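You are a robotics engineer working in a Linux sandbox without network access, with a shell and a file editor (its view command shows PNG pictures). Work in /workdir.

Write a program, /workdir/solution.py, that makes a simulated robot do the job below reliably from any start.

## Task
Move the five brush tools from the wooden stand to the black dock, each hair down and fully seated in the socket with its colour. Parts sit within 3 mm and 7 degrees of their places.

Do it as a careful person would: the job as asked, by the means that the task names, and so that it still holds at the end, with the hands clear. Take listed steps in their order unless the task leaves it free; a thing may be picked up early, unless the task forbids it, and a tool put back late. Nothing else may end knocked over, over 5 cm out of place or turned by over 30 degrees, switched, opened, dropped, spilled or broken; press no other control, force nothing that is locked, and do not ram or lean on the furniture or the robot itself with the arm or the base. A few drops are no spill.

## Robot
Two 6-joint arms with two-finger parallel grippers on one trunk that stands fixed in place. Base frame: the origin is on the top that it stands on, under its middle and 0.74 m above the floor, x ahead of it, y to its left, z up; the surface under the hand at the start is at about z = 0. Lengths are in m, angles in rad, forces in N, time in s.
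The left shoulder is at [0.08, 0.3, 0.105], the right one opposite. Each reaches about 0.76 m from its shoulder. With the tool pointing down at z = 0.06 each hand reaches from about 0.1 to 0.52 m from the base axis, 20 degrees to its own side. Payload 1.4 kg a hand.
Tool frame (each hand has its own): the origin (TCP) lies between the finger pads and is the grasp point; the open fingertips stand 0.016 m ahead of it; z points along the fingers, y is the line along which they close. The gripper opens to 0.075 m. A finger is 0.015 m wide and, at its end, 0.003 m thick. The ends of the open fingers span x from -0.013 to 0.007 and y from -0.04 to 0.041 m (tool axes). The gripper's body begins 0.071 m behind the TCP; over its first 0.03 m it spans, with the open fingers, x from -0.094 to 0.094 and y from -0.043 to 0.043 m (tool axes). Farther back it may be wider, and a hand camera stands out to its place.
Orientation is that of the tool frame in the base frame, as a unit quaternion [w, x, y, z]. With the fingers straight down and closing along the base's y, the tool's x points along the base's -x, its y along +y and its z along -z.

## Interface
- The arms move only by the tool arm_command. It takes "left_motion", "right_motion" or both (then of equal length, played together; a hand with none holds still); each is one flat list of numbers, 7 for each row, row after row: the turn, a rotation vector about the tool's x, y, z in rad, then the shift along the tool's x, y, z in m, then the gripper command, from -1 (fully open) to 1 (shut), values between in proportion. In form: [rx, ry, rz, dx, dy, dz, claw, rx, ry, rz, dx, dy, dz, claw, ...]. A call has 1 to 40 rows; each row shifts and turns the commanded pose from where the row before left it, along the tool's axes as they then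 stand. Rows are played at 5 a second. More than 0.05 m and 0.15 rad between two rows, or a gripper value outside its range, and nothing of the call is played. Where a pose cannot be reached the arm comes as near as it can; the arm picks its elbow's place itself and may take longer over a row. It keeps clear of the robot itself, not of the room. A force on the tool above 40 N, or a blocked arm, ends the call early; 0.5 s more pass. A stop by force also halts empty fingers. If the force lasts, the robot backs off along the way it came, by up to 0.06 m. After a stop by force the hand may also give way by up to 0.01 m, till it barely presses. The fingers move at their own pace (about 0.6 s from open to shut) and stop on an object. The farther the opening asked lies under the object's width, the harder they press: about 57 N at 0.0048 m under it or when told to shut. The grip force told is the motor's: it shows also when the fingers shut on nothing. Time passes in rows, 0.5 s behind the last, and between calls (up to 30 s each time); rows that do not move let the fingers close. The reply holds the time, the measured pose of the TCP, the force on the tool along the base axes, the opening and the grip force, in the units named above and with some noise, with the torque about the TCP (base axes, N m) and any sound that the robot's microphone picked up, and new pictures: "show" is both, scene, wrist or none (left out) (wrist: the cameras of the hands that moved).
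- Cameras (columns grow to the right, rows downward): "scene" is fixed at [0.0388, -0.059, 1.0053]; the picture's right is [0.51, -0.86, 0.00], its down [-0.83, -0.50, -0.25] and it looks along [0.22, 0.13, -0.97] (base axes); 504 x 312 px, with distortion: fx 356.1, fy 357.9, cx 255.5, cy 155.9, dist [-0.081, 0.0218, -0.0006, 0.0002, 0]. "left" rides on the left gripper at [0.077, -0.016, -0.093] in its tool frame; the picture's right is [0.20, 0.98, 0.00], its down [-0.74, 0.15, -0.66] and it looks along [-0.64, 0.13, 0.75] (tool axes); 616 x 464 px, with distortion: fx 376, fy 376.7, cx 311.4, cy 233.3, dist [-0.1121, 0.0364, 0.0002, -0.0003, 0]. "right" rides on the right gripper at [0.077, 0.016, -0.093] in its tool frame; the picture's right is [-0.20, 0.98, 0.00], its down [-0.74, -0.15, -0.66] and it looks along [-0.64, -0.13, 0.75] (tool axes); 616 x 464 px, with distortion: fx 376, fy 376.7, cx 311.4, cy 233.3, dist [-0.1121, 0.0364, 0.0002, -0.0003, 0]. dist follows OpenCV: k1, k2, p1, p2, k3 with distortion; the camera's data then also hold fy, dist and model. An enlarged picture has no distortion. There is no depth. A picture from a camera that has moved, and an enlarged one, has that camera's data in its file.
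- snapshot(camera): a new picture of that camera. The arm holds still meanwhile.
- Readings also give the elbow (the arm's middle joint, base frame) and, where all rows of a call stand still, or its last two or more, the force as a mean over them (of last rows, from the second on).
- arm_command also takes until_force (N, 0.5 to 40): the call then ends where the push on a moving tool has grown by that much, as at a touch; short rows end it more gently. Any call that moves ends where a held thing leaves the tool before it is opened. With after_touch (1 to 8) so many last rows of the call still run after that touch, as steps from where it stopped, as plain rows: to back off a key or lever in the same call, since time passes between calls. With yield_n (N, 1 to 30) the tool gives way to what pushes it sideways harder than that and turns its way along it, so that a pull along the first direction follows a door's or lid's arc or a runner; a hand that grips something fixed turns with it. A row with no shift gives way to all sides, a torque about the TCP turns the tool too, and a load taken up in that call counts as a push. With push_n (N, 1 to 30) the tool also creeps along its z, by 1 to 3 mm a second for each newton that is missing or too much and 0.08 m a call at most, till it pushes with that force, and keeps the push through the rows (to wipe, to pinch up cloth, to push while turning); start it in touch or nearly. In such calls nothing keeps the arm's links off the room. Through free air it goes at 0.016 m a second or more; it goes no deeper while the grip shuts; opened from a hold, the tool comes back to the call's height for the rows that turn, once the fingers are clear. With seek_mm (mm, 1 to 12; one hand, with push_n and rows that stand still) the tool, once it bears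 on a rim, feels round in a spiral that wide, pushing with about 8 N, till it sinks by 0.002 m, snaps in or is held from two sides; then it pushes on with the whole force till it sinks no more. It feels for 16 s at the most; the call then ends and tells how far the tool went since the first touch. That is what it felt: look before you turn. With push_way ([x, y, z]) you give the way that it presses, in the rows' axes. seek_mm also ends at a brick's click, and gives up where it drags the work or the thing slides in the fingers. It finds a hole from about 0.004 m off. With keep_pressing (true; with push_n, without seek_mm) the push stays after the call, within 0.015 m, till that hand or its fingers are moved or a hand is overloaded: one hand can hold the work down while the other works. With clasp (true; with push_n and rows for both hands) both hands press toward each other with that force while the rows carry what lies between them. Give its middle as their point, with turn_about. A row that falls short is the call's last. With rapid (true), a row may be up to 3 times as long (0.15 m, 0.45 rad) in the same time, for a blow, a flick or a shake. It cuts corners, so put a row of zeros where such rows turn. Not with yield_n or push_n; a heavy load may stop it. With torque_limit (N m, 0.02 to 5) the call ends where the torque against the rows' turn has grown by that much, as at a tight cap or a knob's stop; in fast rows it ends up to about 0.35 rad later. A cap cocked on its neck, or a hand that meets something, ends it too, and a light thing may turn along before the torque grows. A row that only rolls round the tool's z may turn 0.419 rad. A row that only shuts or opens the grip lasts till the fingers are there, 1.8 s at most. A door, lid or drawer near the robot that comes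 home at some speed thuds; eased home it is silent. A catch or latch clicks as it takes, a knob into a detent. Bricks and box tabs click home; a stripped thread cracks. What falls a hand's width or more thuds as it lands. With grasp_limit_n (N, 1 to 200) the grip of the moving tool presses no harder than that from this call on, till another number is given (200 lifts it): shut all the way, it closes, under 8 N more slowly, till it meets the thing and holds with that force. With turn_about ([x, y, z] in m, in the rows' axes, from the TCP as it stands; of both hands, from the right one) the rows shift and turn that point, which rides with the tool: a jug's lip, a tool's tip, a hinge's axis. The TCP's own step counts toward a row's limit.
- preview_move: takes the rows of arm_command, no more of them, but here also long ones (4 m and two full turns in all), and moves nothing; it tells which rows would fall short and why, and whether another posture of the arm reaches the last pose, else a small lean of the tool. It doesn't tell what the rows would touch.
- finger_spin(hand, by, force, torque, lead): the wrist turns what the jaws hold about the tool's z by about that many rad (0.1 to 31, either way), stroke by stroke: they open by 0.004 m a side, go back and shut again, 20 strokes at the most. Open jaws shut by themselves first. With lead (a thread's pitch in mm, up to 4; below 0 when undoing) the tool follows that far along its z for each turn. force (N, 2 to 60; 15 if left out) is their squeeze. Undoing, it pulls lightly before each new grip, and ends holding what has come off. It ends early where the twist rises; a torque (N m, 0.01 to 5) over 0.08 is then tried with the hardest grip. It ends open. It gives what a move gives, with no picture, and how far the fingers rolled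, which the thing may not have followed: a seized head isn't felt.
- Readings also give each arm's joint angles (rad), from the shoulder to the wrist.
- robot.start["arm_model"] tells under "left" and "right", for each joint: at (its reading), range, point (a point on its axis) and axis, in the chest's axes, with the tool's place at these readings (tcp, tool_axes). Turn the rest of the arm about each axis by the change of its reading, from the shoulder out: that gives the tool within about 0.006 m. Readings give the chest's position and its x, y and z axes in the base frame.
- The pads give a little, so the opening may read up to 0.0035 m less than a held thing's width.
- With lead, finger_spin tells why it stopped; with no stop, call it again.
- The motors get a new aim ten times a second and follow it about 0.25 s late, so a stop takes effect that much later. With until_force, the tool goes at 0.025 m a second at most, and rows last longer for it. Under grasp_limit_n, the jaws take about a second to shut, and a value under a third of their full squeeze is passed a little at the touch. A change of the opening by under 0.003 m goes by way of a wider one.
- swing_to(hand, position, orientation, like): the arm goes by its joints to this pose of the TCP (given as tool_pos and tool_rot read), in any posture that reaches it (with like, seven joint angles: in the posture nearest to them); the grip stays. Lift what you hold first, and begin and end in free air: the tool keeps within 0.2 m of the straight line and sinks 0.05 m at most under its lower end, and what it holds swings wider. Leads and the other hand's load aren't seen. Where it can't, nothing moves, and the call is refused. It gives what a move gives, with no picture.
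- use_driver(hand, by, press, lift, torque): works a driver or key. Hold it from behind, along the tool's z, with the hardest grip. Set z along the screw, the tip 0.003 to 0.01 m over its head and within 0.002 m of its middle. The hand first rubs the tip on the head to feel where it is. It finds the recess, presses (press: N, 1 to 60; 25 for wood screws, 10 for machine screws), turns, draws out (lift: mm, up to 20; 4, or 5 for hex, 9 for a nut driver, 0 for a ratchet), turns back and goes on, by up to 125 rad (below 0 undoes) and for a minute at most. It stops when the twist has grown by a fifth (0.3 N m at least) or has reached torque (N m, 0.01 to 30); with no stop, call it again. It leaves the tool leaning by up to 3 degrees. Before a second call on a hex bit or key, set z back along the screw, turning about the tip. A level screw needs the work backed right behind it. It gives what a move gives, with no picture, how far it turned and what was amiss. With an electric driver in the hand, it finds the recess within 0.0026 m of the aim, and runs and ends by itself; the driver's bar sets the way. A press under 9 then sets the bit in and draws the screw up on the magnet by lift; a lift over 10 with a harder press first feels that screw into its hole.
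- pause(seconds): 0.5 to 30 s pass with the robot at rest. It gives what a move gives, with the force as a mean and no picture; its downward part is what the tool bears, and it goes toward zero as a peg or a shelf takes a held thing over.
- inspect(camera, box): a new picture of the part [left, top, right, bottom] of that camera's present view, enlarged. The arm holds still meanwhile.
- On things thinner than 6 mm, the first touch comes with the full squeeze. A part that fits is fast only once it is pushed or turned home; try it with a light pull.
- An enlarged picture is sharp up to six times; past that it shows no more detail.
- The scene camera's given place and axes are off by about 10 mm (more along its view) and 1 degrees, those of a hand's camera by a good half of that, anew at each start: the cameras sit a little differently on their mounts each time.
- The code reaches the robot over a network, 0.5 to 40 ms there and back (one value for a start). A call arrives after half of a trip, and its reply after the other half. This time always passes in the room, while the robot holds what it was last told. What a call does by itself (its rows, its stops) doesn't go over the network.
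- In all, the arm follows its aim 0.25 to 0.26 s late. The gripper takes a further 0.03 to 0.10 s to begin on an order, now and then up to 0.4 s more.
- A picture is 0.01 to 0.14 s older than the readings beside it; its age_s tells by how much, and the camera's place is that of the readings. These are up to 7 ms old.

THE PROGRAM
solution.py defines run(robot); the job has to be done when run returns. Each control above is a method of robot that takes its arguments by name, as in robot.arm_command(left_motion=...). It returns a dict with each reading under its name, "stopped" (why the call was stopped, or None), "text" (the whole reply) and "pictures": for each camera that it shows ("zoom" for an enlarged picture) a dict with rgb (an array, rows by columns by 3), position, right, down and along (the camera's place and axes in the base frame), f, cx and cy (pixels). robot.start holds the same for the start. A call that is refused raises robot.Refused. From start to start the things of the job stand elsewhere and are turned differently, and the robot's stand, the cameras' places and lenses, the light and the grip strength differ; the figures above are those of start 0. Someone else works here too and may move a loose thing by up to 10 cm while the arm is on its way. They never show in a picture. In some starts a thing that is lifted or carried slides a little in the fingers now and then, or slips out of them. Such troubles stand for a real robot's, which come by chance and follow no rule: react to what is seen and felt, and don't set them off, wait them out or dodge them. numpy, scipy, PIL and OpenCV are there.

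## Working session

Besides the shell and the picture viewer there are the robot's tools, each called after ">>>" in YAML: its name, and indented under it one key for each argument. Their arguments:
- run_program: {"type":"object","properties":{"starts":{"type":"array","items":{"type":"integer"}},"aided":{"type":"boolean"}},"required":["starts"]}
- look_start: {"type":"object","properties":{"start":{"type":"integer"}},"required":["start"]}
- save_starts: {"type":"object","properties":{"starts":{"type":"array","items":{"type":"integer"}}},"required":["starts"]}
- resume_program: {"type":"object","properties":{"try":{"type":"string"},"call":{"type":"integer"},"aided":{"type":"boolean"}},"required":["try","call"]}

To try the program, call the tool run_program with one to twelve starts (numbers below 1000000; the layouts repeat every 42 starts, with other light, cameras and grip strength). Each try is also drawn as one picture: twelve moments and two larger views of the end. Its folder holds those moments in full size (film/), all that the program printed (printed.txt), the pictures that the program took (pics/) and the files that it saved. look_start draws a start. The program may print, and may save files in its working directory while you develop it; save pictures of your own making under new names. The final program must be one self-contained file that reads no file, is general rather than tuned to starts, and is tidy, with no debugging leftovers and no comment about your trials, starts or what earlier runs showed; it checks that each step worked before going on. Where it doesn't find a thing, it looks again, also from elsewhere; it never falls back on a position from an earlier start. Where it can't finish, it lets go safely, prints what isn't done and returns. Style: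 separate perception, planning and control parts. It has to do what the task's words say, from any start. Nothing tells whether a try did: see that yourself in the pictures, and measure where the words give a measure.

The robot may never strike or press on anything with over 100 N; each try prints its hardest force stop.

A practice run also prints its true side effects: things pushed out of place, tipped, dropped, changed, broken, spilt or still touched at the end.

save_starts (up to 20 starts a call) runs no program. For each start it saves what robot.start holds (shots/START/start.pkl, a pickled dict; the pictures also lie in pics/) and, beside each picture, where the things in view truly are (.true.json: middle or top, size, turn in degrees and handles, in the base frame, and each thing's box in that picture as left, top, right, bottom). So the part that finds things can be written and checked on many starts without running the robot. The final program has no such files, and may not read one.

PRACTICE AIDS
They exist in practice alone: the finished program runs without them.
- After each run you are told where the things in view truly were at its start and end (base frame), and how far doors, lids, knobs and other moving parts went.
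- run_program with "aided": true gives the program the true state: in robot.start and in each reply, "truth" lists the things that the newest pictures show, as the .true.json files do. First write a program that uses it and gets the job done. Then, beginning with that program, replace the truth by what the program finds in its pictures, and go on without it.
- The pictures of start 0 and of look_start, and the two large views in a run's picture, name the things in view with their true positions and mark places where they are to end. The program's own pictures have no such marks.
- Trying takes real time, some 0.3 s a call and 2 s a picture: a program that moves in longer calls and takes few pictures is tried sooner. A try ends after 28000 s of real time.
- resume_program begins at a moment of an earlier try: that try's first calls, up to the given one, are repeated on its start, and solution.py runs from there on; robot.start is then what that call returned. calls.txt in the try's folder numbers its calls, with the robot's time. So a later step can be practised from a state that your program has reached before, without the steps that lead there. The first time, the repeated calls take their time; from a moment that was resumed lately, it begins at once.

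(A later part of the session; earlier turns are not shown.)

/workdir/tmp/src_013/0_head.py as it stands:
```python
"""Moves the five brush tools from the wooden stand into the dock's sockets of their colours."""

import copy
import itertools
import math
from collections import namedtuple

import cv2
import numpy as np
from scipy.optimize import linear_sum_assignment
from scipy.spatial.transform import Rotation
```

View /workdir/tmp/g.png

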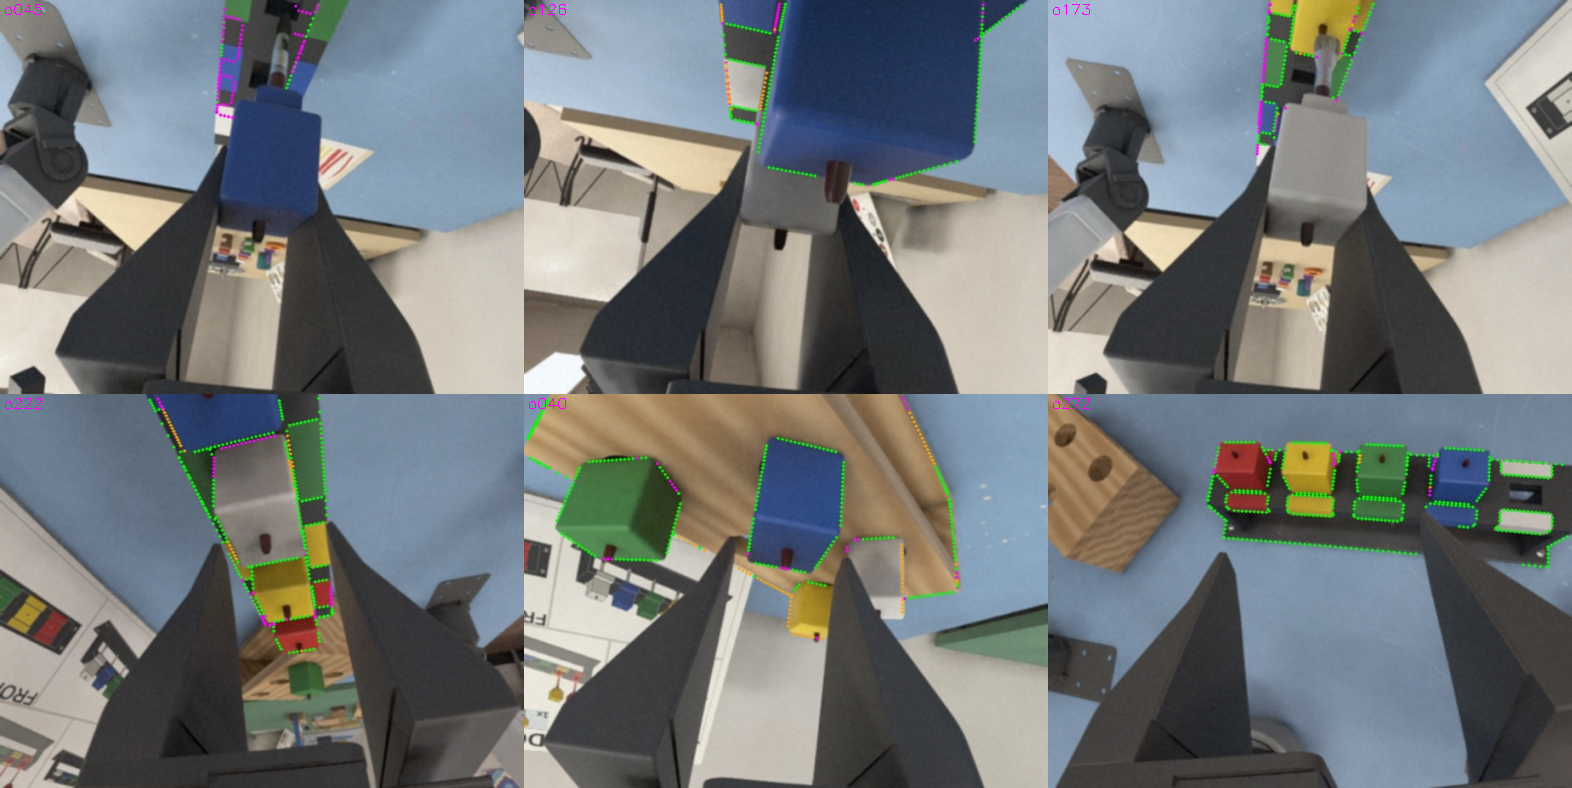

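```bash
cd /workdir; ls; wc -l src/*.py; cat src/0_head.py src/a_geometry.py src/b_shapes.py
```

```text
dev
pics
runs
shots
solution.py
src
start0
tmp
   13 src/0_head.py
  167 src/a_geometry.py
  209 src/b_shapes.py
  221 src/c_vision.py
   87 src/d_finding.py
   83 src/e_world.py
  126 src/f_planning.py
   99 src/g_paths.py
  132 src/h_arm.py
  134 src/i_lookout.py
  136 src/j_job.py
 1407 total
"""Moves the five brush tools from the wooden stand into the dock's sockets of their colours."""

import contextlib
import copy
import itertools
import math
from collections import namedtuple

import cv2
import numpy as np
from scipy.optimize import linear_sum_assignment
from scipy.spatial.transform import Rotation

# ---------------------------------------------------------------- geometry

def rotation(vector):
    """Rotation matrix of a rotation vector."""
    return cv2.Rodrigues(np.asarray(vector, float))[0]


def rotation_vector(matrix):
    return Rotation.from_matrix(matrix[:3, :3]).as_rotvec()


def frame(rot=None, place=(0, 0, 0)):
    pose = np.eye(4)
    if rot is not None:
        pose[:3, :3] = rot
    pose[:3, 3] = place
    return pose


def upright(place, yaw):
    return frame(rotation([0, 0, yaw]), place)


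def inverse(pose):
    return frame(pose[:3, :3].T, -pose[:3, :3].T @ pose[:3, 3])


def moved(pose, points):
    return np.asarray(points) @ pose[:3, :3].T + pose[:3, 3]


def shifted(pose, shift):
    return frame(pose[:3, :3], pose[:3, 3] + shift)


def raised(pose, height):
    return shifted(pose, [0, 0, height])


def nudged(pose, step):
    """The pose turned by step[:3] and shifted by step[3:], in its own axes."""
    return pose @ frame(rotation(step[:3]), step[3:])


def turned(pose, vector, pivot):
    """The pose turned by a rotation vector in base axes about a point."""
    rot = rotation(vector)
    return frame(rot, pivot - rot @ pivot) @ pose


def offset(start, end):
    """The step that nudges start into end."""
    relative = inverse(start) @ end
    return np.r_[rotation_vector(relative), relative[:3, 3]]


def gap(one, other):
    """Distance and angle between two poses."""
    step = offset(one, other)
    return np.linalg.norm(step[3:]), np.linalg.norm(step[:3])


def yaw_of(pose):
    return math.atan2(pose[1, 0], pose[0, 0])


def lean_of(pose):
    return math.acos(min(1.0, pose[2, 2]))


def wrapped(angle, period=2 * math.pi):
    return (angle + period / 2) % period - period / 2


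def hand_pose(place, heading, tilt):
    """Fingers down, leaning by tilt so that they point toward the heading."""
    return frame(rotation([0, 0, heading]) @ rotation([0, -tilt, 0]) @ np.diag([-1.0, 1, -1]), place)


def heading_of(tool):
    """The level direction away from the hand's camera, across the line along which the fingers close."""
    return np.cross(tool[:3, 1], (0, 0, 1))


class Kinematics:
    """One arm: a base yaw, three parallel pitch joints, a side lean and a roll.

    The joints truly stand off their readings by self.errors.
    """

    JOINTS = [0, 1, 3, 4, 5, 6]

    def __init__(self, model, chest):
        self.rest = np.array(model["at"])[self.JOINTS]
        self.low, self.high = np.array(model["range"])[self.JOINTS].T
        self.points = np.array(model["point"])[self.JOINTS] + chest
        self.axes = np.array(model["axis"])[self.JOINTS]
        self.axes /= np.linalg.norm(self.axes, axis=1)[:, None]
        self.twists = np.zeros((6, 4, 4))
        self.twists[:, :3, :3] = np.cross(np.eye(3), self.axes[:, None])
        self.twists[:, :3, 3] = np.cross(self.points, self.axes)
        left, _, right = np.linalg.svd(np.array(model["tool_axes"]).T)
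        self.tool = frame(left @ right, np.array(model["tcp"]) + chest)
        self.base = self.points[0]
        self.wrist = self.points[5] + self.axes[5] * ((self.points[4] - self.points[5]) @ self.axes[5])
        self.wrist_in_tool = moved(inverse(self.tool), self.wrist)
        self.shoulder = (np.linalg.norm((self.points[1] - self.base)[:2]), self.points[1][2])
        self.lengths = np.linalg.norm(np.diff([*self.points[1:4], self.wrist], axis=0), axis=1)
        self.signs = np.sign([self.axes[0][2], *self.axes[1:4, 1], self.axes[4][0], -self.axes[5][2]])
        self.zero = self.rest - self.signs * self._angles(self.tool)
        self.errors = np.zeros(6)

    def _angles(self, pose):
        wrist = pose[:3, :3] @ self.wrist_in_tool + pose[:3, 3]
        dx, dy = wrist[0] - self.base[0], wrist[1] - self.base[1]
        yaw = math.atan2(dy, dx)
        cos, sin = math.cos(yaw), math.sin(yaw)
        rot = np.array([[cos, sin, 0], [-sin, cos, 0], [0, 0, 1]]) @ pose[:3, :3]
        pitch = math.atan2(rot[0, 2], -rot[2, 2])
        side = math.asin(max(-1.0, min(1.0, rot[1, 2])))
        roll = math.atan2(rot[1, 0], rot[1, 1])
        upper, fore, last = self.lengths
        out = math.hypot(dx, dy) - self.shoulder[0] - last * math.sin(pitch)
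        up = wrist[2] - self.shoulder[1] + last * math.cos(pitch)
        bend = (out * out + up * up - upper * upper - fore * fore) / (2 * upper * fore)
        if abs(bend) > 1:
            return None
        bend = math.acos(bend)
        rise = math.atan2(up, out) + math.atan2(fore * math.sin(bend), upper + fore * math.cos(bend))
        return np.array([yaw, -rise, bend, rise - bend - pitch, side, roll])

    def solve(self, pose):
        """Joint angles of a pose, regardless of their limits; None beyond the arm's length."""
        angles = self._angles(pose)
        return None if angles is None else self.zero + self.signs * angles

    def pose_at(self, joints):
        """The tool's pose at these joint angles, or its poses at many sets of them."""
        pose = np.eye(4)
        for twist, turn in zip(self.twists, (joints - self.rest).T[..., None, None]):
            pose = pose @ (np.eye(4) + np.sin(turn) * twist + (1 - np.cos(turn)) * (twist @ twist))
        return pose @ self.tool

    def reading_for(self, pose):
        """What the arm reads when its tool truly is at the pose."""
        return self.pose_at(self.solve(pose) - self.errors)

    def margin(self, pose):
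        """How far, in rad, a true pose keeps from the joint limits and from a stretched elbow."""
        joints = self.solve(pose)
        if joints is None:
            return -1.0
        joints -= self.errors
        bend = (joints[2] - self.zero[2]) * self.signs[2]
        return min((joints - self.low).min(), (self.high - joints).min(), (bend - 0.3) / 2.5)

    def bearing(self, point):
        return math.atan2(point[1] - self.base[1], point[0] - self.base[0])

    def within_reach(self, pose, pivot, margin, most):
        """The pose, leaning back toward the arm's base about pivot by as little as gives it this margin."""
        bearing = self.bearing(pivot)
        for lean in np.arange(0, most + 1e-6, 0.015):
            leaning = turned(pose, [lean * math.sin(bearing), -lean * math.cos(bearing), 0], pivot)
            if self.margin(leaning) >= margin:
                return leaning
        return None
# ---------------------------------------------------------------- shapes of the things

COLOURS = ("red", "yellow", "green", "blue", "white")
SURFACES = COLOURS + ("paint", "wood", "not wood", "dark", "any")

# A brush's frame lies under the middle of its block, x along the long side. The frames of the
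# stand and the dock lie in the middle of their top faces, x along the long side.
BLOCK = (0.036, 0.028, 0.034)
TENON = (0.024, 0.016, 0.012)
KNOB = 0.0036
KNOB_TOP = 0.0414
FERRULE_DROP = 0.0254
BRUSH_DROP = 0.0635
SHAFT = 0.007

TOP = 0.082
STAND = (0.23, 0.12)
STAND_BOARD = 0.012
DOCK = (0.308, 0.056)
DOCK_PLATE = 0.012
DOCK_LEG = 0.008
DOCK_FOOT = (0.348, 0.069, 0.003)
SOCKET_PITCH = 0.058
LABEL = (0.040, 0.0128)
OPENINGS = {
    "stand": np.array([(-0.075, 0.032, 0), (0, 0.032, 0), (0.075, 0.032, 0), (-0.0375, -0.032, 0), (0.0375, -0.032, 0)]),
    "dock": np.array([(index * SOCKET_PITCH, 0, 0) for index in range(-2, 3)]),
}

FULL_OPENING = 0.075
# Outline of the finger on the +y side in tool axes, y counted from its inner face: up the inner
# edge, over the tip and down the outer edge.
FINGER_OUTLINE = np.array([
    (-0.0441, 0.0003, -0.0346), (-0.0075, -0.0003, 0.0134), (0.0030, 0.0, 0.0159),
    (0.0065, 0.0019, 0.0160), (0.0072, 0.0066, -0.0134), (0.0081, 0.0169, -0.0405)])
FINGER_ROOT = np.array([(0.009, 0.027, -0.058), (0.009, 0.0, -0.058), (-0.065, 0.0, -0.062), (-0.065, 0.027, -0.062)])
# Where the left hand's camera is meant to sit on its gripper; the right one is its mirror image.
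LEFT_MOUNT = frame(Rotation.from_matrix(np.array([[0.202, 0.979, 0.0], [-0.739, 0.152, -0.657],
                                                  [-0.643, 0.133, 0.754]]).T).as_matrix(), (0.0775, -0.0161, -0.0932))
MOUNTS = {"left": LEFT_MOUNT, "right": np.diag([1.0, -1, 1, 1]) @ LEFT_MOUNT @ np.diag([-1.0, 1, 1, 1])}


class Box:
    """A box of one surface, with edges rounded by some radius. Without a surface it only hides things."""

    def __init__(self, surface, size, middle, rounding=0.0, pose=None):
        self.surface, self.half, self.rounding = surface, np.array(size) / 2, rounding
        self.pose = frame(place=middle) if pose is None else pose @ frame(place=middle)
        self.into = inverse(self.pose)

    def placed(self, pose):
        return Box(self.surface, 2 * self.half, (0, 0, 0), self.rounding, pose @ self.pose)

    def corners(self):
        return moved(self.pose, np.array(list(itertools.product((-1, 1), repeat=3))) * self.half)

    def entry(self, eye, points):
        """Where the rays from eye to points enter the box, as a share of their length; else inf."""
        start = moved(self.into, eye)
        rays = moved(self.into, points) - start
        rays[np.abs(rays) < 1e-9] = 1e-9
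        half = self.half - 0.4 * self.rounding
        one, other = (-half - start) / rays, (half - start) / rays
        near, far = np.minimum(one, other).max(axis=1), np.maximum(one, other).min(axis=1)
        return np.where((near < far) & (far > 0), near, np.inf)

    def distance(self, points):
        return np.linalg.norm(np.maximum(np.abs(moved(self.into, points)) - self.half, 0), axis=-1)

    def outline(self, eye):
        """Its silhouette from eye, as (start, end, outward, surface) lines."""
        start = moved(self.into, eye)
        core = self.half - self.rounding
        for axis, one, other in itertools.product(range(3), (-1, 1), (-1, 1)):
            first, second = (axis + 1) % 3, (axis + 2) % 3
            if (one * start[first] > self.half[first]) == (other * start[second] > self.half[second]):
                continue
            corner, along = np.zeros(3), np.eye(3)[axis]
            corner[[first, second]] = one * core[first], other * core[second]
            outward = np.cross(along, corner - start)
            outward *= np.sign(outward @ corner) / np.linalg.norm(outward)
            corner += self.rounding * outward
            yield (moved(self.pose, corner - core[axis] * along), moved(self.pose, corner + core[axis] * along),
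                   self.pose[:3, :3] @ outward, self.surface)


class Shape:
    """What a camera sees of a thing: boxes, lines drawn on their faces, and spots of known surface."""

    def __init__(self, boxes=(), lines=(), spots=()):
        self.boxes, self.lines, self.spots = list(boxes), list(lines), list(spots)

    def placed(self, pose):
        rot = pose[:3, :3]
        return Shape([box.placed(pose) for box in self.boxes],
                     [(moved(pose, start), moved(pose, end), rot @ outward, surface, rot @ normal)
                      for start, end, outward, surface, normal in self.lines],
                     [(moved(pose, point), surface) for point, surface in self.spots])

    def __add__(self, other):
        return Shape(self.boxes + other.boxes, self.lines + other.lines, self.spots + other.spots)

    def edges(self, eye):
        """Lines to be expected from eye, each with whether it is a silhouette."""
        for box in self.boxes:
            if box.surface:
                yield from ((*line, True) for line in box.outline(eye))
        for start, end, outward, surface, normal in self.lines:
            sight = eye - start
            if sight @ normal > 0.08 * np.linalg.norm(sight):
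                yield start, end, outward, surface, False


def block_shape(colour):
    """A brush as far as it shows when it sits in a hole or socket."""
    spots = [(np.array([x, y, z]), colour) for x in (-0.012, 0.012) for y in (-0.009, 0.009) for z in (0.012, 0.028)]
    return Shape([Box(colour, BLOCK, (0, 0, BLOCK[2] / 2), 0.002)], spots=spots)


def head_shape(colour):
    """A brush's block with the tenon under it."""
    return block_shape(colour) + Shape([Box(colour, np.add(TENON, (0, 0, 0.006)), (0, 0, 0.003 - TENON[2] / 2), 0.0025)])


def brush_shape(colour):
    shaft = Box(None, (SHAFT, SHAFT, BRUSH_DROP - TENON[2]), (0, 0, -(BRUSH_DROP + TENON[2]) / 2))
    return head_shape(colour) + Shape([shaft])


def held_shape(colour, eye):
    """A brush with the lines across it, from knob to hair, that tell how it leans toward or away from the eye."""
    axis = int(abs(eye[1]) > abs(eye[0]))
    front, across, up = np.sign(eye[axis]) * np.eye(3)[axis], np.eye(3)[1 - axis], np.eye(3)[2]
    half, lines = BLOCK[axis] / 2, []
    for forward, height, width in (
            (0, KNOB_TOP, 0.002), (KNOB / 2, BLOCK[2], 0.002), (0.0004 - half, BLOCK[2], 0.02),
            (half - 0.0005, BLOCK[2] + 0.0003, 0.02), (half, 0.0008, 0.02),
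            (TENON[axis] / 2 - 0.0007, 0.0003 - TENON[2], 0.01), (SHAFT / 2, -FERRULE_DROP, 0.003), (0, -BRUSH_DROP, 0.002)):
        middle = forward * front + height * up
        lines.append((middle - across * width / 2, middle + across * width / 2, up, "any", front))
    return head_shape(colour) + Shape(lines=lines)


def unknown_block_shape():
    """A block of any colour that may be turned any way."""
    spots = [(np.array([x, y, z]), "paint") for x in (-0.008, 0.008) for y in (-0.008, 0.008) for z in (0.012, 0.03)]
    return Shape([Box(None, (0.04, 0.04, BLOCK[2]), (0, 0, BLOCK[2] / 2))], spots=spots)


def stand_shape():
    length, width = STAND
    boxes = [Box("wood", (length, width, STAND_BOARD), (0, 0, z)) for z in (-STAND_BOARD / 2, STAND_BOARD / 2 - TOP)]
    boxes += [Box("wood", (STAND_BOARD, width, TOP), (side * (length - STAND_BOARD) / 2, 0, -TOP / 2))
              for side in (-1, 1)]
    spots = [(np.array([x, y, 0]), "wood") for x in np.linspace(-0.108, 0.108, 7) for y in (-0.054, 0, 0.054)]
    around = [(x, y) for x in np.linspace(-0.1, 0.1, 5) for y in (-0.073, 0.073)]
    around += [(x, y) for x in (-0.128, 0.128) for y in (-0.045, 0, 0.045)]
    return Shape(boxes, spots=spots + [(np.array([x, y, 0]), "not wood") for x, y in around])


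def dock_shape(colours):
    length, width = DOCK
    boxes = [Box("dark", (length, width, DOCK_PLATE), (0, 0, -DOCK_PLATE / 2)),
             Box("dark", DOCK_FOOT, (0, 0, DOCK_FOOT[2] / 2 - TOP))]
    boxes += [Box("dark", (DOCK_LEG, width, TOP), (side * (length - DOCK_LEG) / 2, 0, -TOP / 2)) for side in (-1, 1)]
    along, across, up = np.eye(3)
    lines, spots = [], []
    for (socket, colour), side in itertools.product(zip(OPENINGS["dock"], colours), (-1, 1)):
        out, half = side * across, along * LABEL[0] / 2
        rim = socket + out * width / 2
        inner, lower = rim - out * LABEL[1], rim - up * DOCK_PLATE
        lines += [(inner - half, inner + half, -out, colour, up), (lower - half, lower + half, -up, colour, out),
                  (rim - half, rim + half, out, colour, -out)]
        for end in (-1, 1):
            lines += [(inner + end * half, rim + end * half, end * along, colour, up),
                      (lower + end * half, rim + end * half, end * along, colour, out)]
            spots += [((rim + inner + end * half) / 2, colour),
                      ((rim + inner + end * along * SOCKET_PITCH) / 2, "dark")]
        spots.append((socket + side * along * SOCKET_PITCH / 3, "dark"))
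    return Shape(boxes, lines, spots)


def fingers_shape(opening, eye):
    """The outlines of both fingers, in tool axes, as the hand's camera at eye sees them."""
    lines = []
    for side in (-1, 1):
        outline = finger_corners(side, opening)[:len(FINGER_OUTLINE)]
        for start, end in zip(outline, outline[1:]):
            outward = np.cross(end - start, start - eye)
            outward *= np.sign(outward @ (start - outline.mean(axis=0))) / np.linalg.norm(outward)
            lines.append((start, end, outward, "dark", (eye - start) / np.linalg.norm(eye - start)))
    return Shape(lines=lines)


def finger_corners(side, opening):
    return (np.vstack([FINGER_OUTLINE, FINGER_ROOT]) + (0, opening / 2, 0)) * (1, side, 1)


def hand_spheres(mount, opening):
    """Middles (tool axes) and radii of spheres that cover the hand and some room around it."""
    spheres = [(*mount[:3, 3], 0.024)]
    spheres += [(*point, 0.016) for point in np.linspace(mount[:3, 3], (0, 0, -0.1), 5)]
    spheres += [(x, y, -0.086, 0.024) for x in (-0.08, -0.04, 0) for y in (-0.03, 0, 0.03)]
    spheres += [(-0.044, 0, z, 0.05) for z in (-0.13, -0.17)]
    for side in (-1, 1):
        corners = finger_corners(side, opening)
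        spheres += [(*point, 0.0025) for pair in zip(corners, corners[1:]) for point in np.linspace(*pair, 3, False)]
    spheres = np.array(spheres)
    return spheres[:, :3], spheres[:, 3]
```

```bash
cd /workdir; cat src/c_vision.py src/d_finding.py
```

```text
# ---------------------------------------------------------------- perception: pictures and fitting

def ramp(value, zero, one):
    return np.clip((value - zero) / (one - zero), 0, 1)


def surface_maps(rgb):
    """For each kind of surface, how much each pixel looks like it, from 0 to 1."""
    hue, sat, val = cv2.split(cv2.cvtColor(rgb, cv2.COLOR_RGB2HSV))

    def within(middle, width, fade):
        return ramp(np.abs((hue - middle + 180) % 360 - 180), width + fade, width)

    level = np.clip(np.percentile(val, 80) / 0.7, 0.7, 1.25)
    lit, bluish = ramp(val, 0.09, 0.15), within(210, 30, 20)
    white = ramp(sat + 0.2 * bluish, 0.38, 0.28) * ramp(val / level, 0.38, 0.5)
    dark = ramp(val / level, 0.45, 0.33) * ramp(sat * val, 0.12, 0.07)
    wood = within(30, 9, 5) * ramp(sat, 0.26, 0.36) * ramp(sat, 0.85, 0.72) * ramp(val, 0.12, 0.2)
    vivid = [within(0, 11, 6) * ramp(sat, 0.42, 0.55) * lit,
             within(51, 11, 4) * ramp(sat + ramp(hue, 42, 50) * 0.2, 0.55, 0.68) * lit,
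             within(120, 35, 20) * ramp(sat, 0.22, 0.34) * lit,
             within(228, 12, 6) * ramp(sat + ramp(hue, 215, 224) * 0.1, 0.42, 0.54) * lit]
    paint = np.max([*vivid, 0.5 * white], axis=0)
    return dict(zip(SURFACES, np.float32([*vivid, white, paint, wood, 1 - wood, dark, np.full_like(val, 0.5)])))


def sampled(image, pixels):
    """Values of the image at a two-dimensional array of pixels; zero outside it."""
    return cv2.remap(image, pixels.astype(np.float32), None, cv2.INTER_LINEAR)


class Picture:
    """A picture with its lens, the pose of its camera and what its pixels look like."""

    def __init__(self, data, pose=None):
        self.rgb = cv2.GaussianBlur(np.float32(data["rgb"]) / 255, (0, 0), 0.8)
        self.size = np.array(self.rgb.shape[1::-1])
        self.focal = np.array([data["f"], data.get("fy", data["f"])])
        self.centre = np.array([data["cx"], data["cy"]])
        self.dist = data.get("dist", np.zeros(5))
        if pose is None:
            axes = np.array([data["right"], data["down"], data["along"]]).T
            pose = frame(Rotation.from_matrix(axes).as_matrix(), data["position"])
        self.pose = pose
        self.maps = surface_maps(self.rgb)
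        self.hidden = np.zeros(self.rgb.shape[:2], np.uint8)

    @property
    def eye(self):
        return self.pose[:3, 3]

    def project(self, points):
        seen = moved(inverse(self.pose), points)
        flat = np.clip(seen[..., :2] / np.maximum(seen[..., 2:], 1e-3), -3, 3)
        square = (flat ** 2).sum(axis=-1, keepdims=True)
        pixels = self.centre + self.focal * flat * (1 + self.dist[0] * square + self.dist[1] * square ** 2)
        return np.where(seen[..., 2:] > 0.01, pixels, -1e4)

    def frames(self, pixels, border):
        return ((pixels > border) & (pixels < self.size - 1 - border)).all(axis=-1)

    def shows(self, pixels):
        """Which pixels lie in the picture and are not behind the hand's own fingers."""
        column, row = np.moveaxis(np.clip(pixels, 0, self.size - 1).astype(int), -1, 0)
        return self.frames(pixels, 4) & (self.hidden[row, column] == 0)

    def hide(self, points):
        hull = cv2.convexHull(np.int32(self.project(points)))
        cv2.fillConvexPoly(self.hidden, hull, 1)
        cv2.polylines(self.hidden, [hull], True, 1, 7)

    def unhidden(self):
        """The picture for looking at what lies between the fingers."""
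        picture = copy.copy(self)
        picture.hidden = np.zeros_like(self.hidden)
        return picture

    def endings(self, surface, blur):
        """For each pixel, a vector of about unit length at most along which the surface ends there.

        Any surface ends wherever the colour changes from one row to the next.
        """
        if surface == "any":
            change = np.linalg.norm(np.gradient(cv2.blur(self.rgb, (3, 1)), axis=0), axis=2)
            slopes = np.dstack([0 * change, change / (cv2.dilate(change, np.ones((11, 1))) + 0.025) / 2])
        else:
            slopes = -np.dstack(np.gradient(self.maps[surface])[::-1])
        slopes[self.hidden > 0] = 0
        return cv2.GaussianBlur(slopes, (0, 0), blur) * math.sqrt(2 * math.pi * (1 + blur ** 2))

    def likeness_at(self, surface, points, others=()):
        """How much those of the points that are in view look like the surface."""
        pixels = self.project(points)
        clear = self.shows(pixels)
        for box in others:
            clear &= box.entry(self.eye, points) > 0.975
        return sampled(self.maps[surface], pixels[None, clear]).mean() if clear.any() else 0.0


# A thing's pose as a picture shows it, with the share and the number of its edge points that agree.
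Fit = namedtuple("Fit", "pose share count")
# Points along edges: in space, in the picture, the way out of the surface there, and what each counts.
Edges = namedtuple("Edges", "points pixels normals surfaces weights")


def expected_edges(picture, shape, others, border=None):
    """Those edges of a placed shape that the picture should show, or with border, nearly show."""
    rows = []
    for start, end, outward, surface, silhouette in shape.edges(picture.eye):
        length = np.linalg.norm(np.diff(picture.project([start, end]), axis=0))
        count = int(np.clip(length / 5, 2, 60))
        weight = 1.0 if surface == "any" else min(1.0, length / 30) * max(1.0, length / 100)
        rows += [(*(start + share * (end - start)), *(end - start), *outward, SURFACES.index(surface), silhouette,
                  weight / count) for share in (np.arange(count) + 1) / (count + 1)]
    rows = np.array(rows).reshape(-1, 12)
    pixels = picture.project(rows[:, :3])
    rows = rows[picture.shows(pixels) if border is None else picture.frames(pixels, -border)]
    points, outward, surfaces, silhouette = rows[:, :3], rows[:, 6:9], rows[:, 9], rows[:, 10] > 0
    keep = np.ones(len(rows), bool)
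    for box in shape.boxes + list(others):
        entry = box.entry(picture.eye, points + 0.001 * outward)
        alike = silhouette & (surfaces == SURFACES.index(box.surface) if box.surface else False)
        keep &= (entry > 0.975) & ~(alike & np.isfinite(entry))
    points, along, outward = points[keep], rows[keep, 3:6], outward[keep]
    pixels = picture.project(points)
    tangents = picture.project(points + 0.01 * along) - pixels
    normals = tangents[:, ::-1] * (1, -1) / (np.linalg.norm(tangents, axis=1, keepdims=True) + 1e-12)
    normals *= np.sign(((picture.project(points + 0.001 * outward) - pixels) * normals).sum(axis=1))[:, None]
    return Edges(points, pixels, normals, surfaces[keep].astype(int), rows[keep, 11])


def find_edges(picture, edges, reach):
    """How far along each normal the surface really ends, and whether an end was found at all."""
    _, pixels, normals, surfaces, _ = edges
    steps = np.arange(-reach - 4, reach + 4.01, 0.5)
    track = pixels[:, None] + steps[:, None] * normals[:, None]
    colour, like = sampled(picture.rgb, track), np.zeros(track.shape[:2], np.float32)
    for surface in set(surfaces):
        like[surfaces == surface] = sampled(picture.maps[SURFACES[surface]], track[surfaces == surface])
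    like = cv2.blur(like, (4, 1))
    change = np.zeros_like(like)
    change[:, 1:-1] = np.linalg.norm(colour[:, 2:] - colour[:, :-2], axis=2)
    peak = (change[:, 8:-8] >= change[:, 7:-9]) & (change[:, 8:-8] >= change[:, 9:-7])
    inside, outside = like[:, 3:-13], like[:, 14:-2]
    score = peak * inside * (1 - 0.85 * outside) * ramp(change[:, 8:-8], 0.008, 0.06)
    score *= picture.shows(track[:, 8:-8]) * np.exp(-0.7 * (steps[8:-8] / reach) ** 2)
    best, index = score.argmax(axis=1) + 8, np.arange(len(score))[:, None]
    window = best[:, None] + np.arange(-3, 4)
    weights = change[index, window] ** 3 + 1e-12
    return (weights * steps[window]).sum(axis=1) / weights.sum(axis=1), score.max(axis=1) > 0.12


def fit_pose(picture, shape, guess, spread, reaches, pivot=None, others=(), start=None):
    """Moves a shape from the guess, or from start, until its edges lie on those of the picture.

    spread tells how far the guess may be off: turns about the pivot's axes, then shifts along them.
    """
    pivot = guess if pivot is None else pivot
    local, spread = inverse(pivot) @ guess, np.array(spread, float)
    step = np.zeros(6) if start is None else offset(pivot, start @ inverse(local))
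    for reach in reaches:
        now = nudged(pivot, step)
        edges = expected_edges(picture, shape.placed(now @ local), others)
        if len(edges.points) < 12:
            return Fit(guess, 0.0, 0)
        distances, found = find_edges(picture, edges, reach)
        trials = [moved(nudged(pivot, step + 1e-5 * unit) @ inverse(now), edges.points) for unit in np.eye(6)]
        slopes = ((picture.project(np.array(trials)) - edges.pixels) * edges.normals).sum(axis=2).T / 1e-5
        change = np.zeros(6)
        for width in np.geomspace(reach, max(0.7, reach / 5), 5):
            weights = found * edges.weights / (1 + ((distances - slopes @ change) / width) ** 2) ** 2 / width ** 2
            change = np.linalg.solve(slopes.T @ (weights[:, None] * slopes) + np.diag(spread ** -2),
                                     slopes.T @ (weights * distances) - step / spread ** 2)
        step += change
    agree = found & (np.abs(distances - slopes @ change) < 1.5)
    return Fit(nudged(pivot, step) @ local, np.average(agree, weights=edges.weights), int(agree.sum()))


def search_pose(picture, shape, guess, spread, blur, pivot, others=()):
    """Narrows a swarm of poses around the guess down to that at which the shape's edges show best."""
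    edges = expected_edges(picture, shape.placed(guess), others, border=10 * blur)
    thinning = 1 + len(edges.points) // 250
    points, _, normals, surfaces, weights = (column[::thinning] for column in edges)
    points, pulls = moved(inverse(pivot), points), normals * weights[:, None] * thinning
    random = np.random.default_rng(0)
    swarm = random.normal(size=(6000, 6))
    for share, survivors in ((1.0, 200), (0.6, 60), (0.35, 20), (0.25, 10), (0.2, 5)):
        steps = swarm * spread
        places = points @ Rotation.from_rotvec(steps[:, :3]).as_matrix().transpose(0, 2, 1) + steps[:, None, 3:]
        pixels = picture.project(moved(pivot, places))
        scores = -0.05 * (swarm ** 2).sum(axis=1)
        for surface in set(surfaces):
            own = surfaces == surface
            scores += np.einsum("nmi,mi->n", sampled(picture.endings(SURFACES[surface], blur * share), pixels[:, own]),
                                pulls[own])
        best = swarm[np.argsort(-scores)[:survivors]]
        swarm = np.vstack([best, np.repeat(best, 1800 // survivors, axis=0) + random.normal(size=(1800, 6)) * 0.2 * share])
    return nudged(pivot, best[0] * spread) @ inverse(pivot) @ guess


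def search_table(picture, shape, yaws, step=0.003):
    """The upright pose at the fixtures' height, anywhere before the robot, that the picture shows best."""
    border = round(0.17 / step)
    xs, ys = np.arange(-0.05, 0.67, step), np.arange(-0.62, 0.62, step)
    planes = {}
    for point, surface in shape.spots:
        if (surface, point[2]) not in planes:
            places = np.stack(np.meshgrid(xs, ys, TOP + point[2], indexing="ij"), axis=-1)[:, :, 0]
            planes[surface, point[2]] = sampled(picture.maps[surface], picture.project(places))
    best = (0.0, np.eye(4))
    for yaw in yaws:
        found, rot = {}, rotation([0, 0, yaw])
        for point, surface in shape.spots:
            row, column = border + np.rint(rot @ point / step)[:2].astype(int)
            found.setdefault(surface, []).append(
                planes[surface, point[2]][row:row + len(xs) - 2 * border, column:column + len(ys) - 2 * border])
        scores = np.prod([sum(values) / len(values) for values in found.values()], axis=0)
        row, column = np.unravel_index(scores.argmax(), scores.shape)
        if scores.max() > best[0]:
            best = scores.max(), upright((xs[border + row], ys[border + column], TOP), yaw)
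    return best
# ---------------------------------------------------------------- perception: finding things

# How far a brush that sits in a hole or socket may be off: turns, then shifts.
SEATED = (0.005, 0.005, 0.15, 0.001, 0.001, 0.0005)


def locate_mount(data, mount, opening):
    """Where a hand's camera really sits on its gripper, told by the fingers in its picture."""
    picture = Picture(data, mount)
    fingers, spread = fingers_shape(opening, picture.eye), [0.015] * 3 + [0.005, 0.005, 0.009]
    start = search_pose(picture, fingers, np.eye(4), spread, 10, mount)
    fit = fit_pose(picture, fingers, np.eye(4), spread, (6, 4, 3, 3), mount, start=start)
    return fit._replace(pose=inverse(fit.pose) @ mount)


def hand_picture(data, tool, mount, opening):
    picture = Picture(data, tool @ mount)
    for side in (-1, 1):
        picture.hide(moved(tool, finger_corners(side, opening)))
    return picture


def is_sure(fit, share):
    return fit.share >= share and fit.count >= 15


def locate_fixture(picture, shape, guess, others, doubt=0.02):
    """A fixture that lies within about doubt of the guess."""
    points = expected_edges(picture, shape.placed(guess), others, border=50).points
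    if len(points) == 0:
        return Fit(guess, 0.0, 0)
    pivot, spread = frame(place=points.mean(axis=0)), [0.04, 0.04, 0.05, doubt, doubt, 0.008]
    fit = fit_pose(picture, shape, guess, spread, (14, 10, 7, 5, 3, 3), pivot, others)
    for _ in range(2):
        if fit.share < 0.8:
            guess = search_pose(picture, shape, guess, spread, 14, pivot, others)
            fit = max(fit, fit_pose(picture, shape, guess, spread, (10, 7, 5, 3, 3), pivot, others), key=lambda fit: fit.share)
    return fit


def locate_block(picture, colour, guess, others, spread=SEATED):
    """A brush that sits in a hole or socket."""
    return fit_pose(picture, block_shape(colour), guess, spread, (12, 8, 5, 3), others=others)


def locate_held(picture, colour, tool, guess, others):
    """The pose of a brush between the pads, which let it slide and turn only in their own plane."""
    shape = held_shape(colour, moved(inverse(guess), picture.eye))
    return search_pose(picture.unhidden(), shape, guess, [0.008, 0.09, 0.008, 0.004, 0.0006, 0.004], 4, tool, others)


def read_labels(picture, dock, others):
    """The colours of the dock's sockets in their order, or None if they cannot be told."""
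    spots = np.array([(x, y, 0) for x in (-0.012, 0, 0.012) for y in (-0.0215, 0.0215)])
    scores = np.array([[picture.likeness_at(colour, moved(dock, socket + spots), others) for colour in COLOURS]
                       for socket in OPENINGS["dock"]])
    rows, columns = linear_sum_assignment(-scores)
    return [COLOURS[column] for column in columns] if scores[rows, columns].min() > 0.3 else None


def read_blocks(picture, fixture, pose, colours, spread, others):
    """Which of these brushes sit in the openings of a fixture: {colour: (index, yaw)}."""
    places = [pose @ frame(place=opening) for opening in OPENINGS[fixture]]
    spots = np.array([point for point, _ in unknown_block_shape().spots])
    scores = np.array([[picture.likeness_at(colour, moved(place, spots), others) for colour in colours] for place in places])
    filled = [(index, colours[column]) for index, column in zip(*linear_sum_assignment(-scores))
              if scores[index, column] > 0.25]
    found = {}
    for index, colour in filled:
        around = [unknown_block_shape().boxes[0].placed(places[other]) for other, _ in filled if other != index]
        yaws = np.radians(np.arange(0, 180, 20)) if fixture == "stand" else [0.0]
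        fits = [locate_block(picture, colour, places[index] @ upright((0, 0, 0), yaw), around + others, spread) for yaw in yaws]
        fit = max(fits, key=lambda fit: fit.share)
        if fit.share > 0.5 and fit.count >= 8:
            found[colour] = int(index), yaw_of(inverse(pose) @ fit.pose) if fixture == "stand" else 0.0
    return found


def read_fixture(picture, fixture, bare, pose, colours, others):
    """The fixture of this bare shape near the pose, and the brushes in it: each helps to place the other."""
    for spread in ((0.03, 0.03, 0.15, 0.004, 0.004, 0.003), SEATED):
        blocks, shape = read_blocks(picture, fixture, pose, colours, spread, others), bare
        for colour, (index, yaw) in blocks.items():
            shape += block_shape(colour).placed(upright(OPENINGS[fixture][index], yaw))
        fit = locate_fixture(picture, shape, pose, others)
        pose = fit.pose
    return fit, blocks
```

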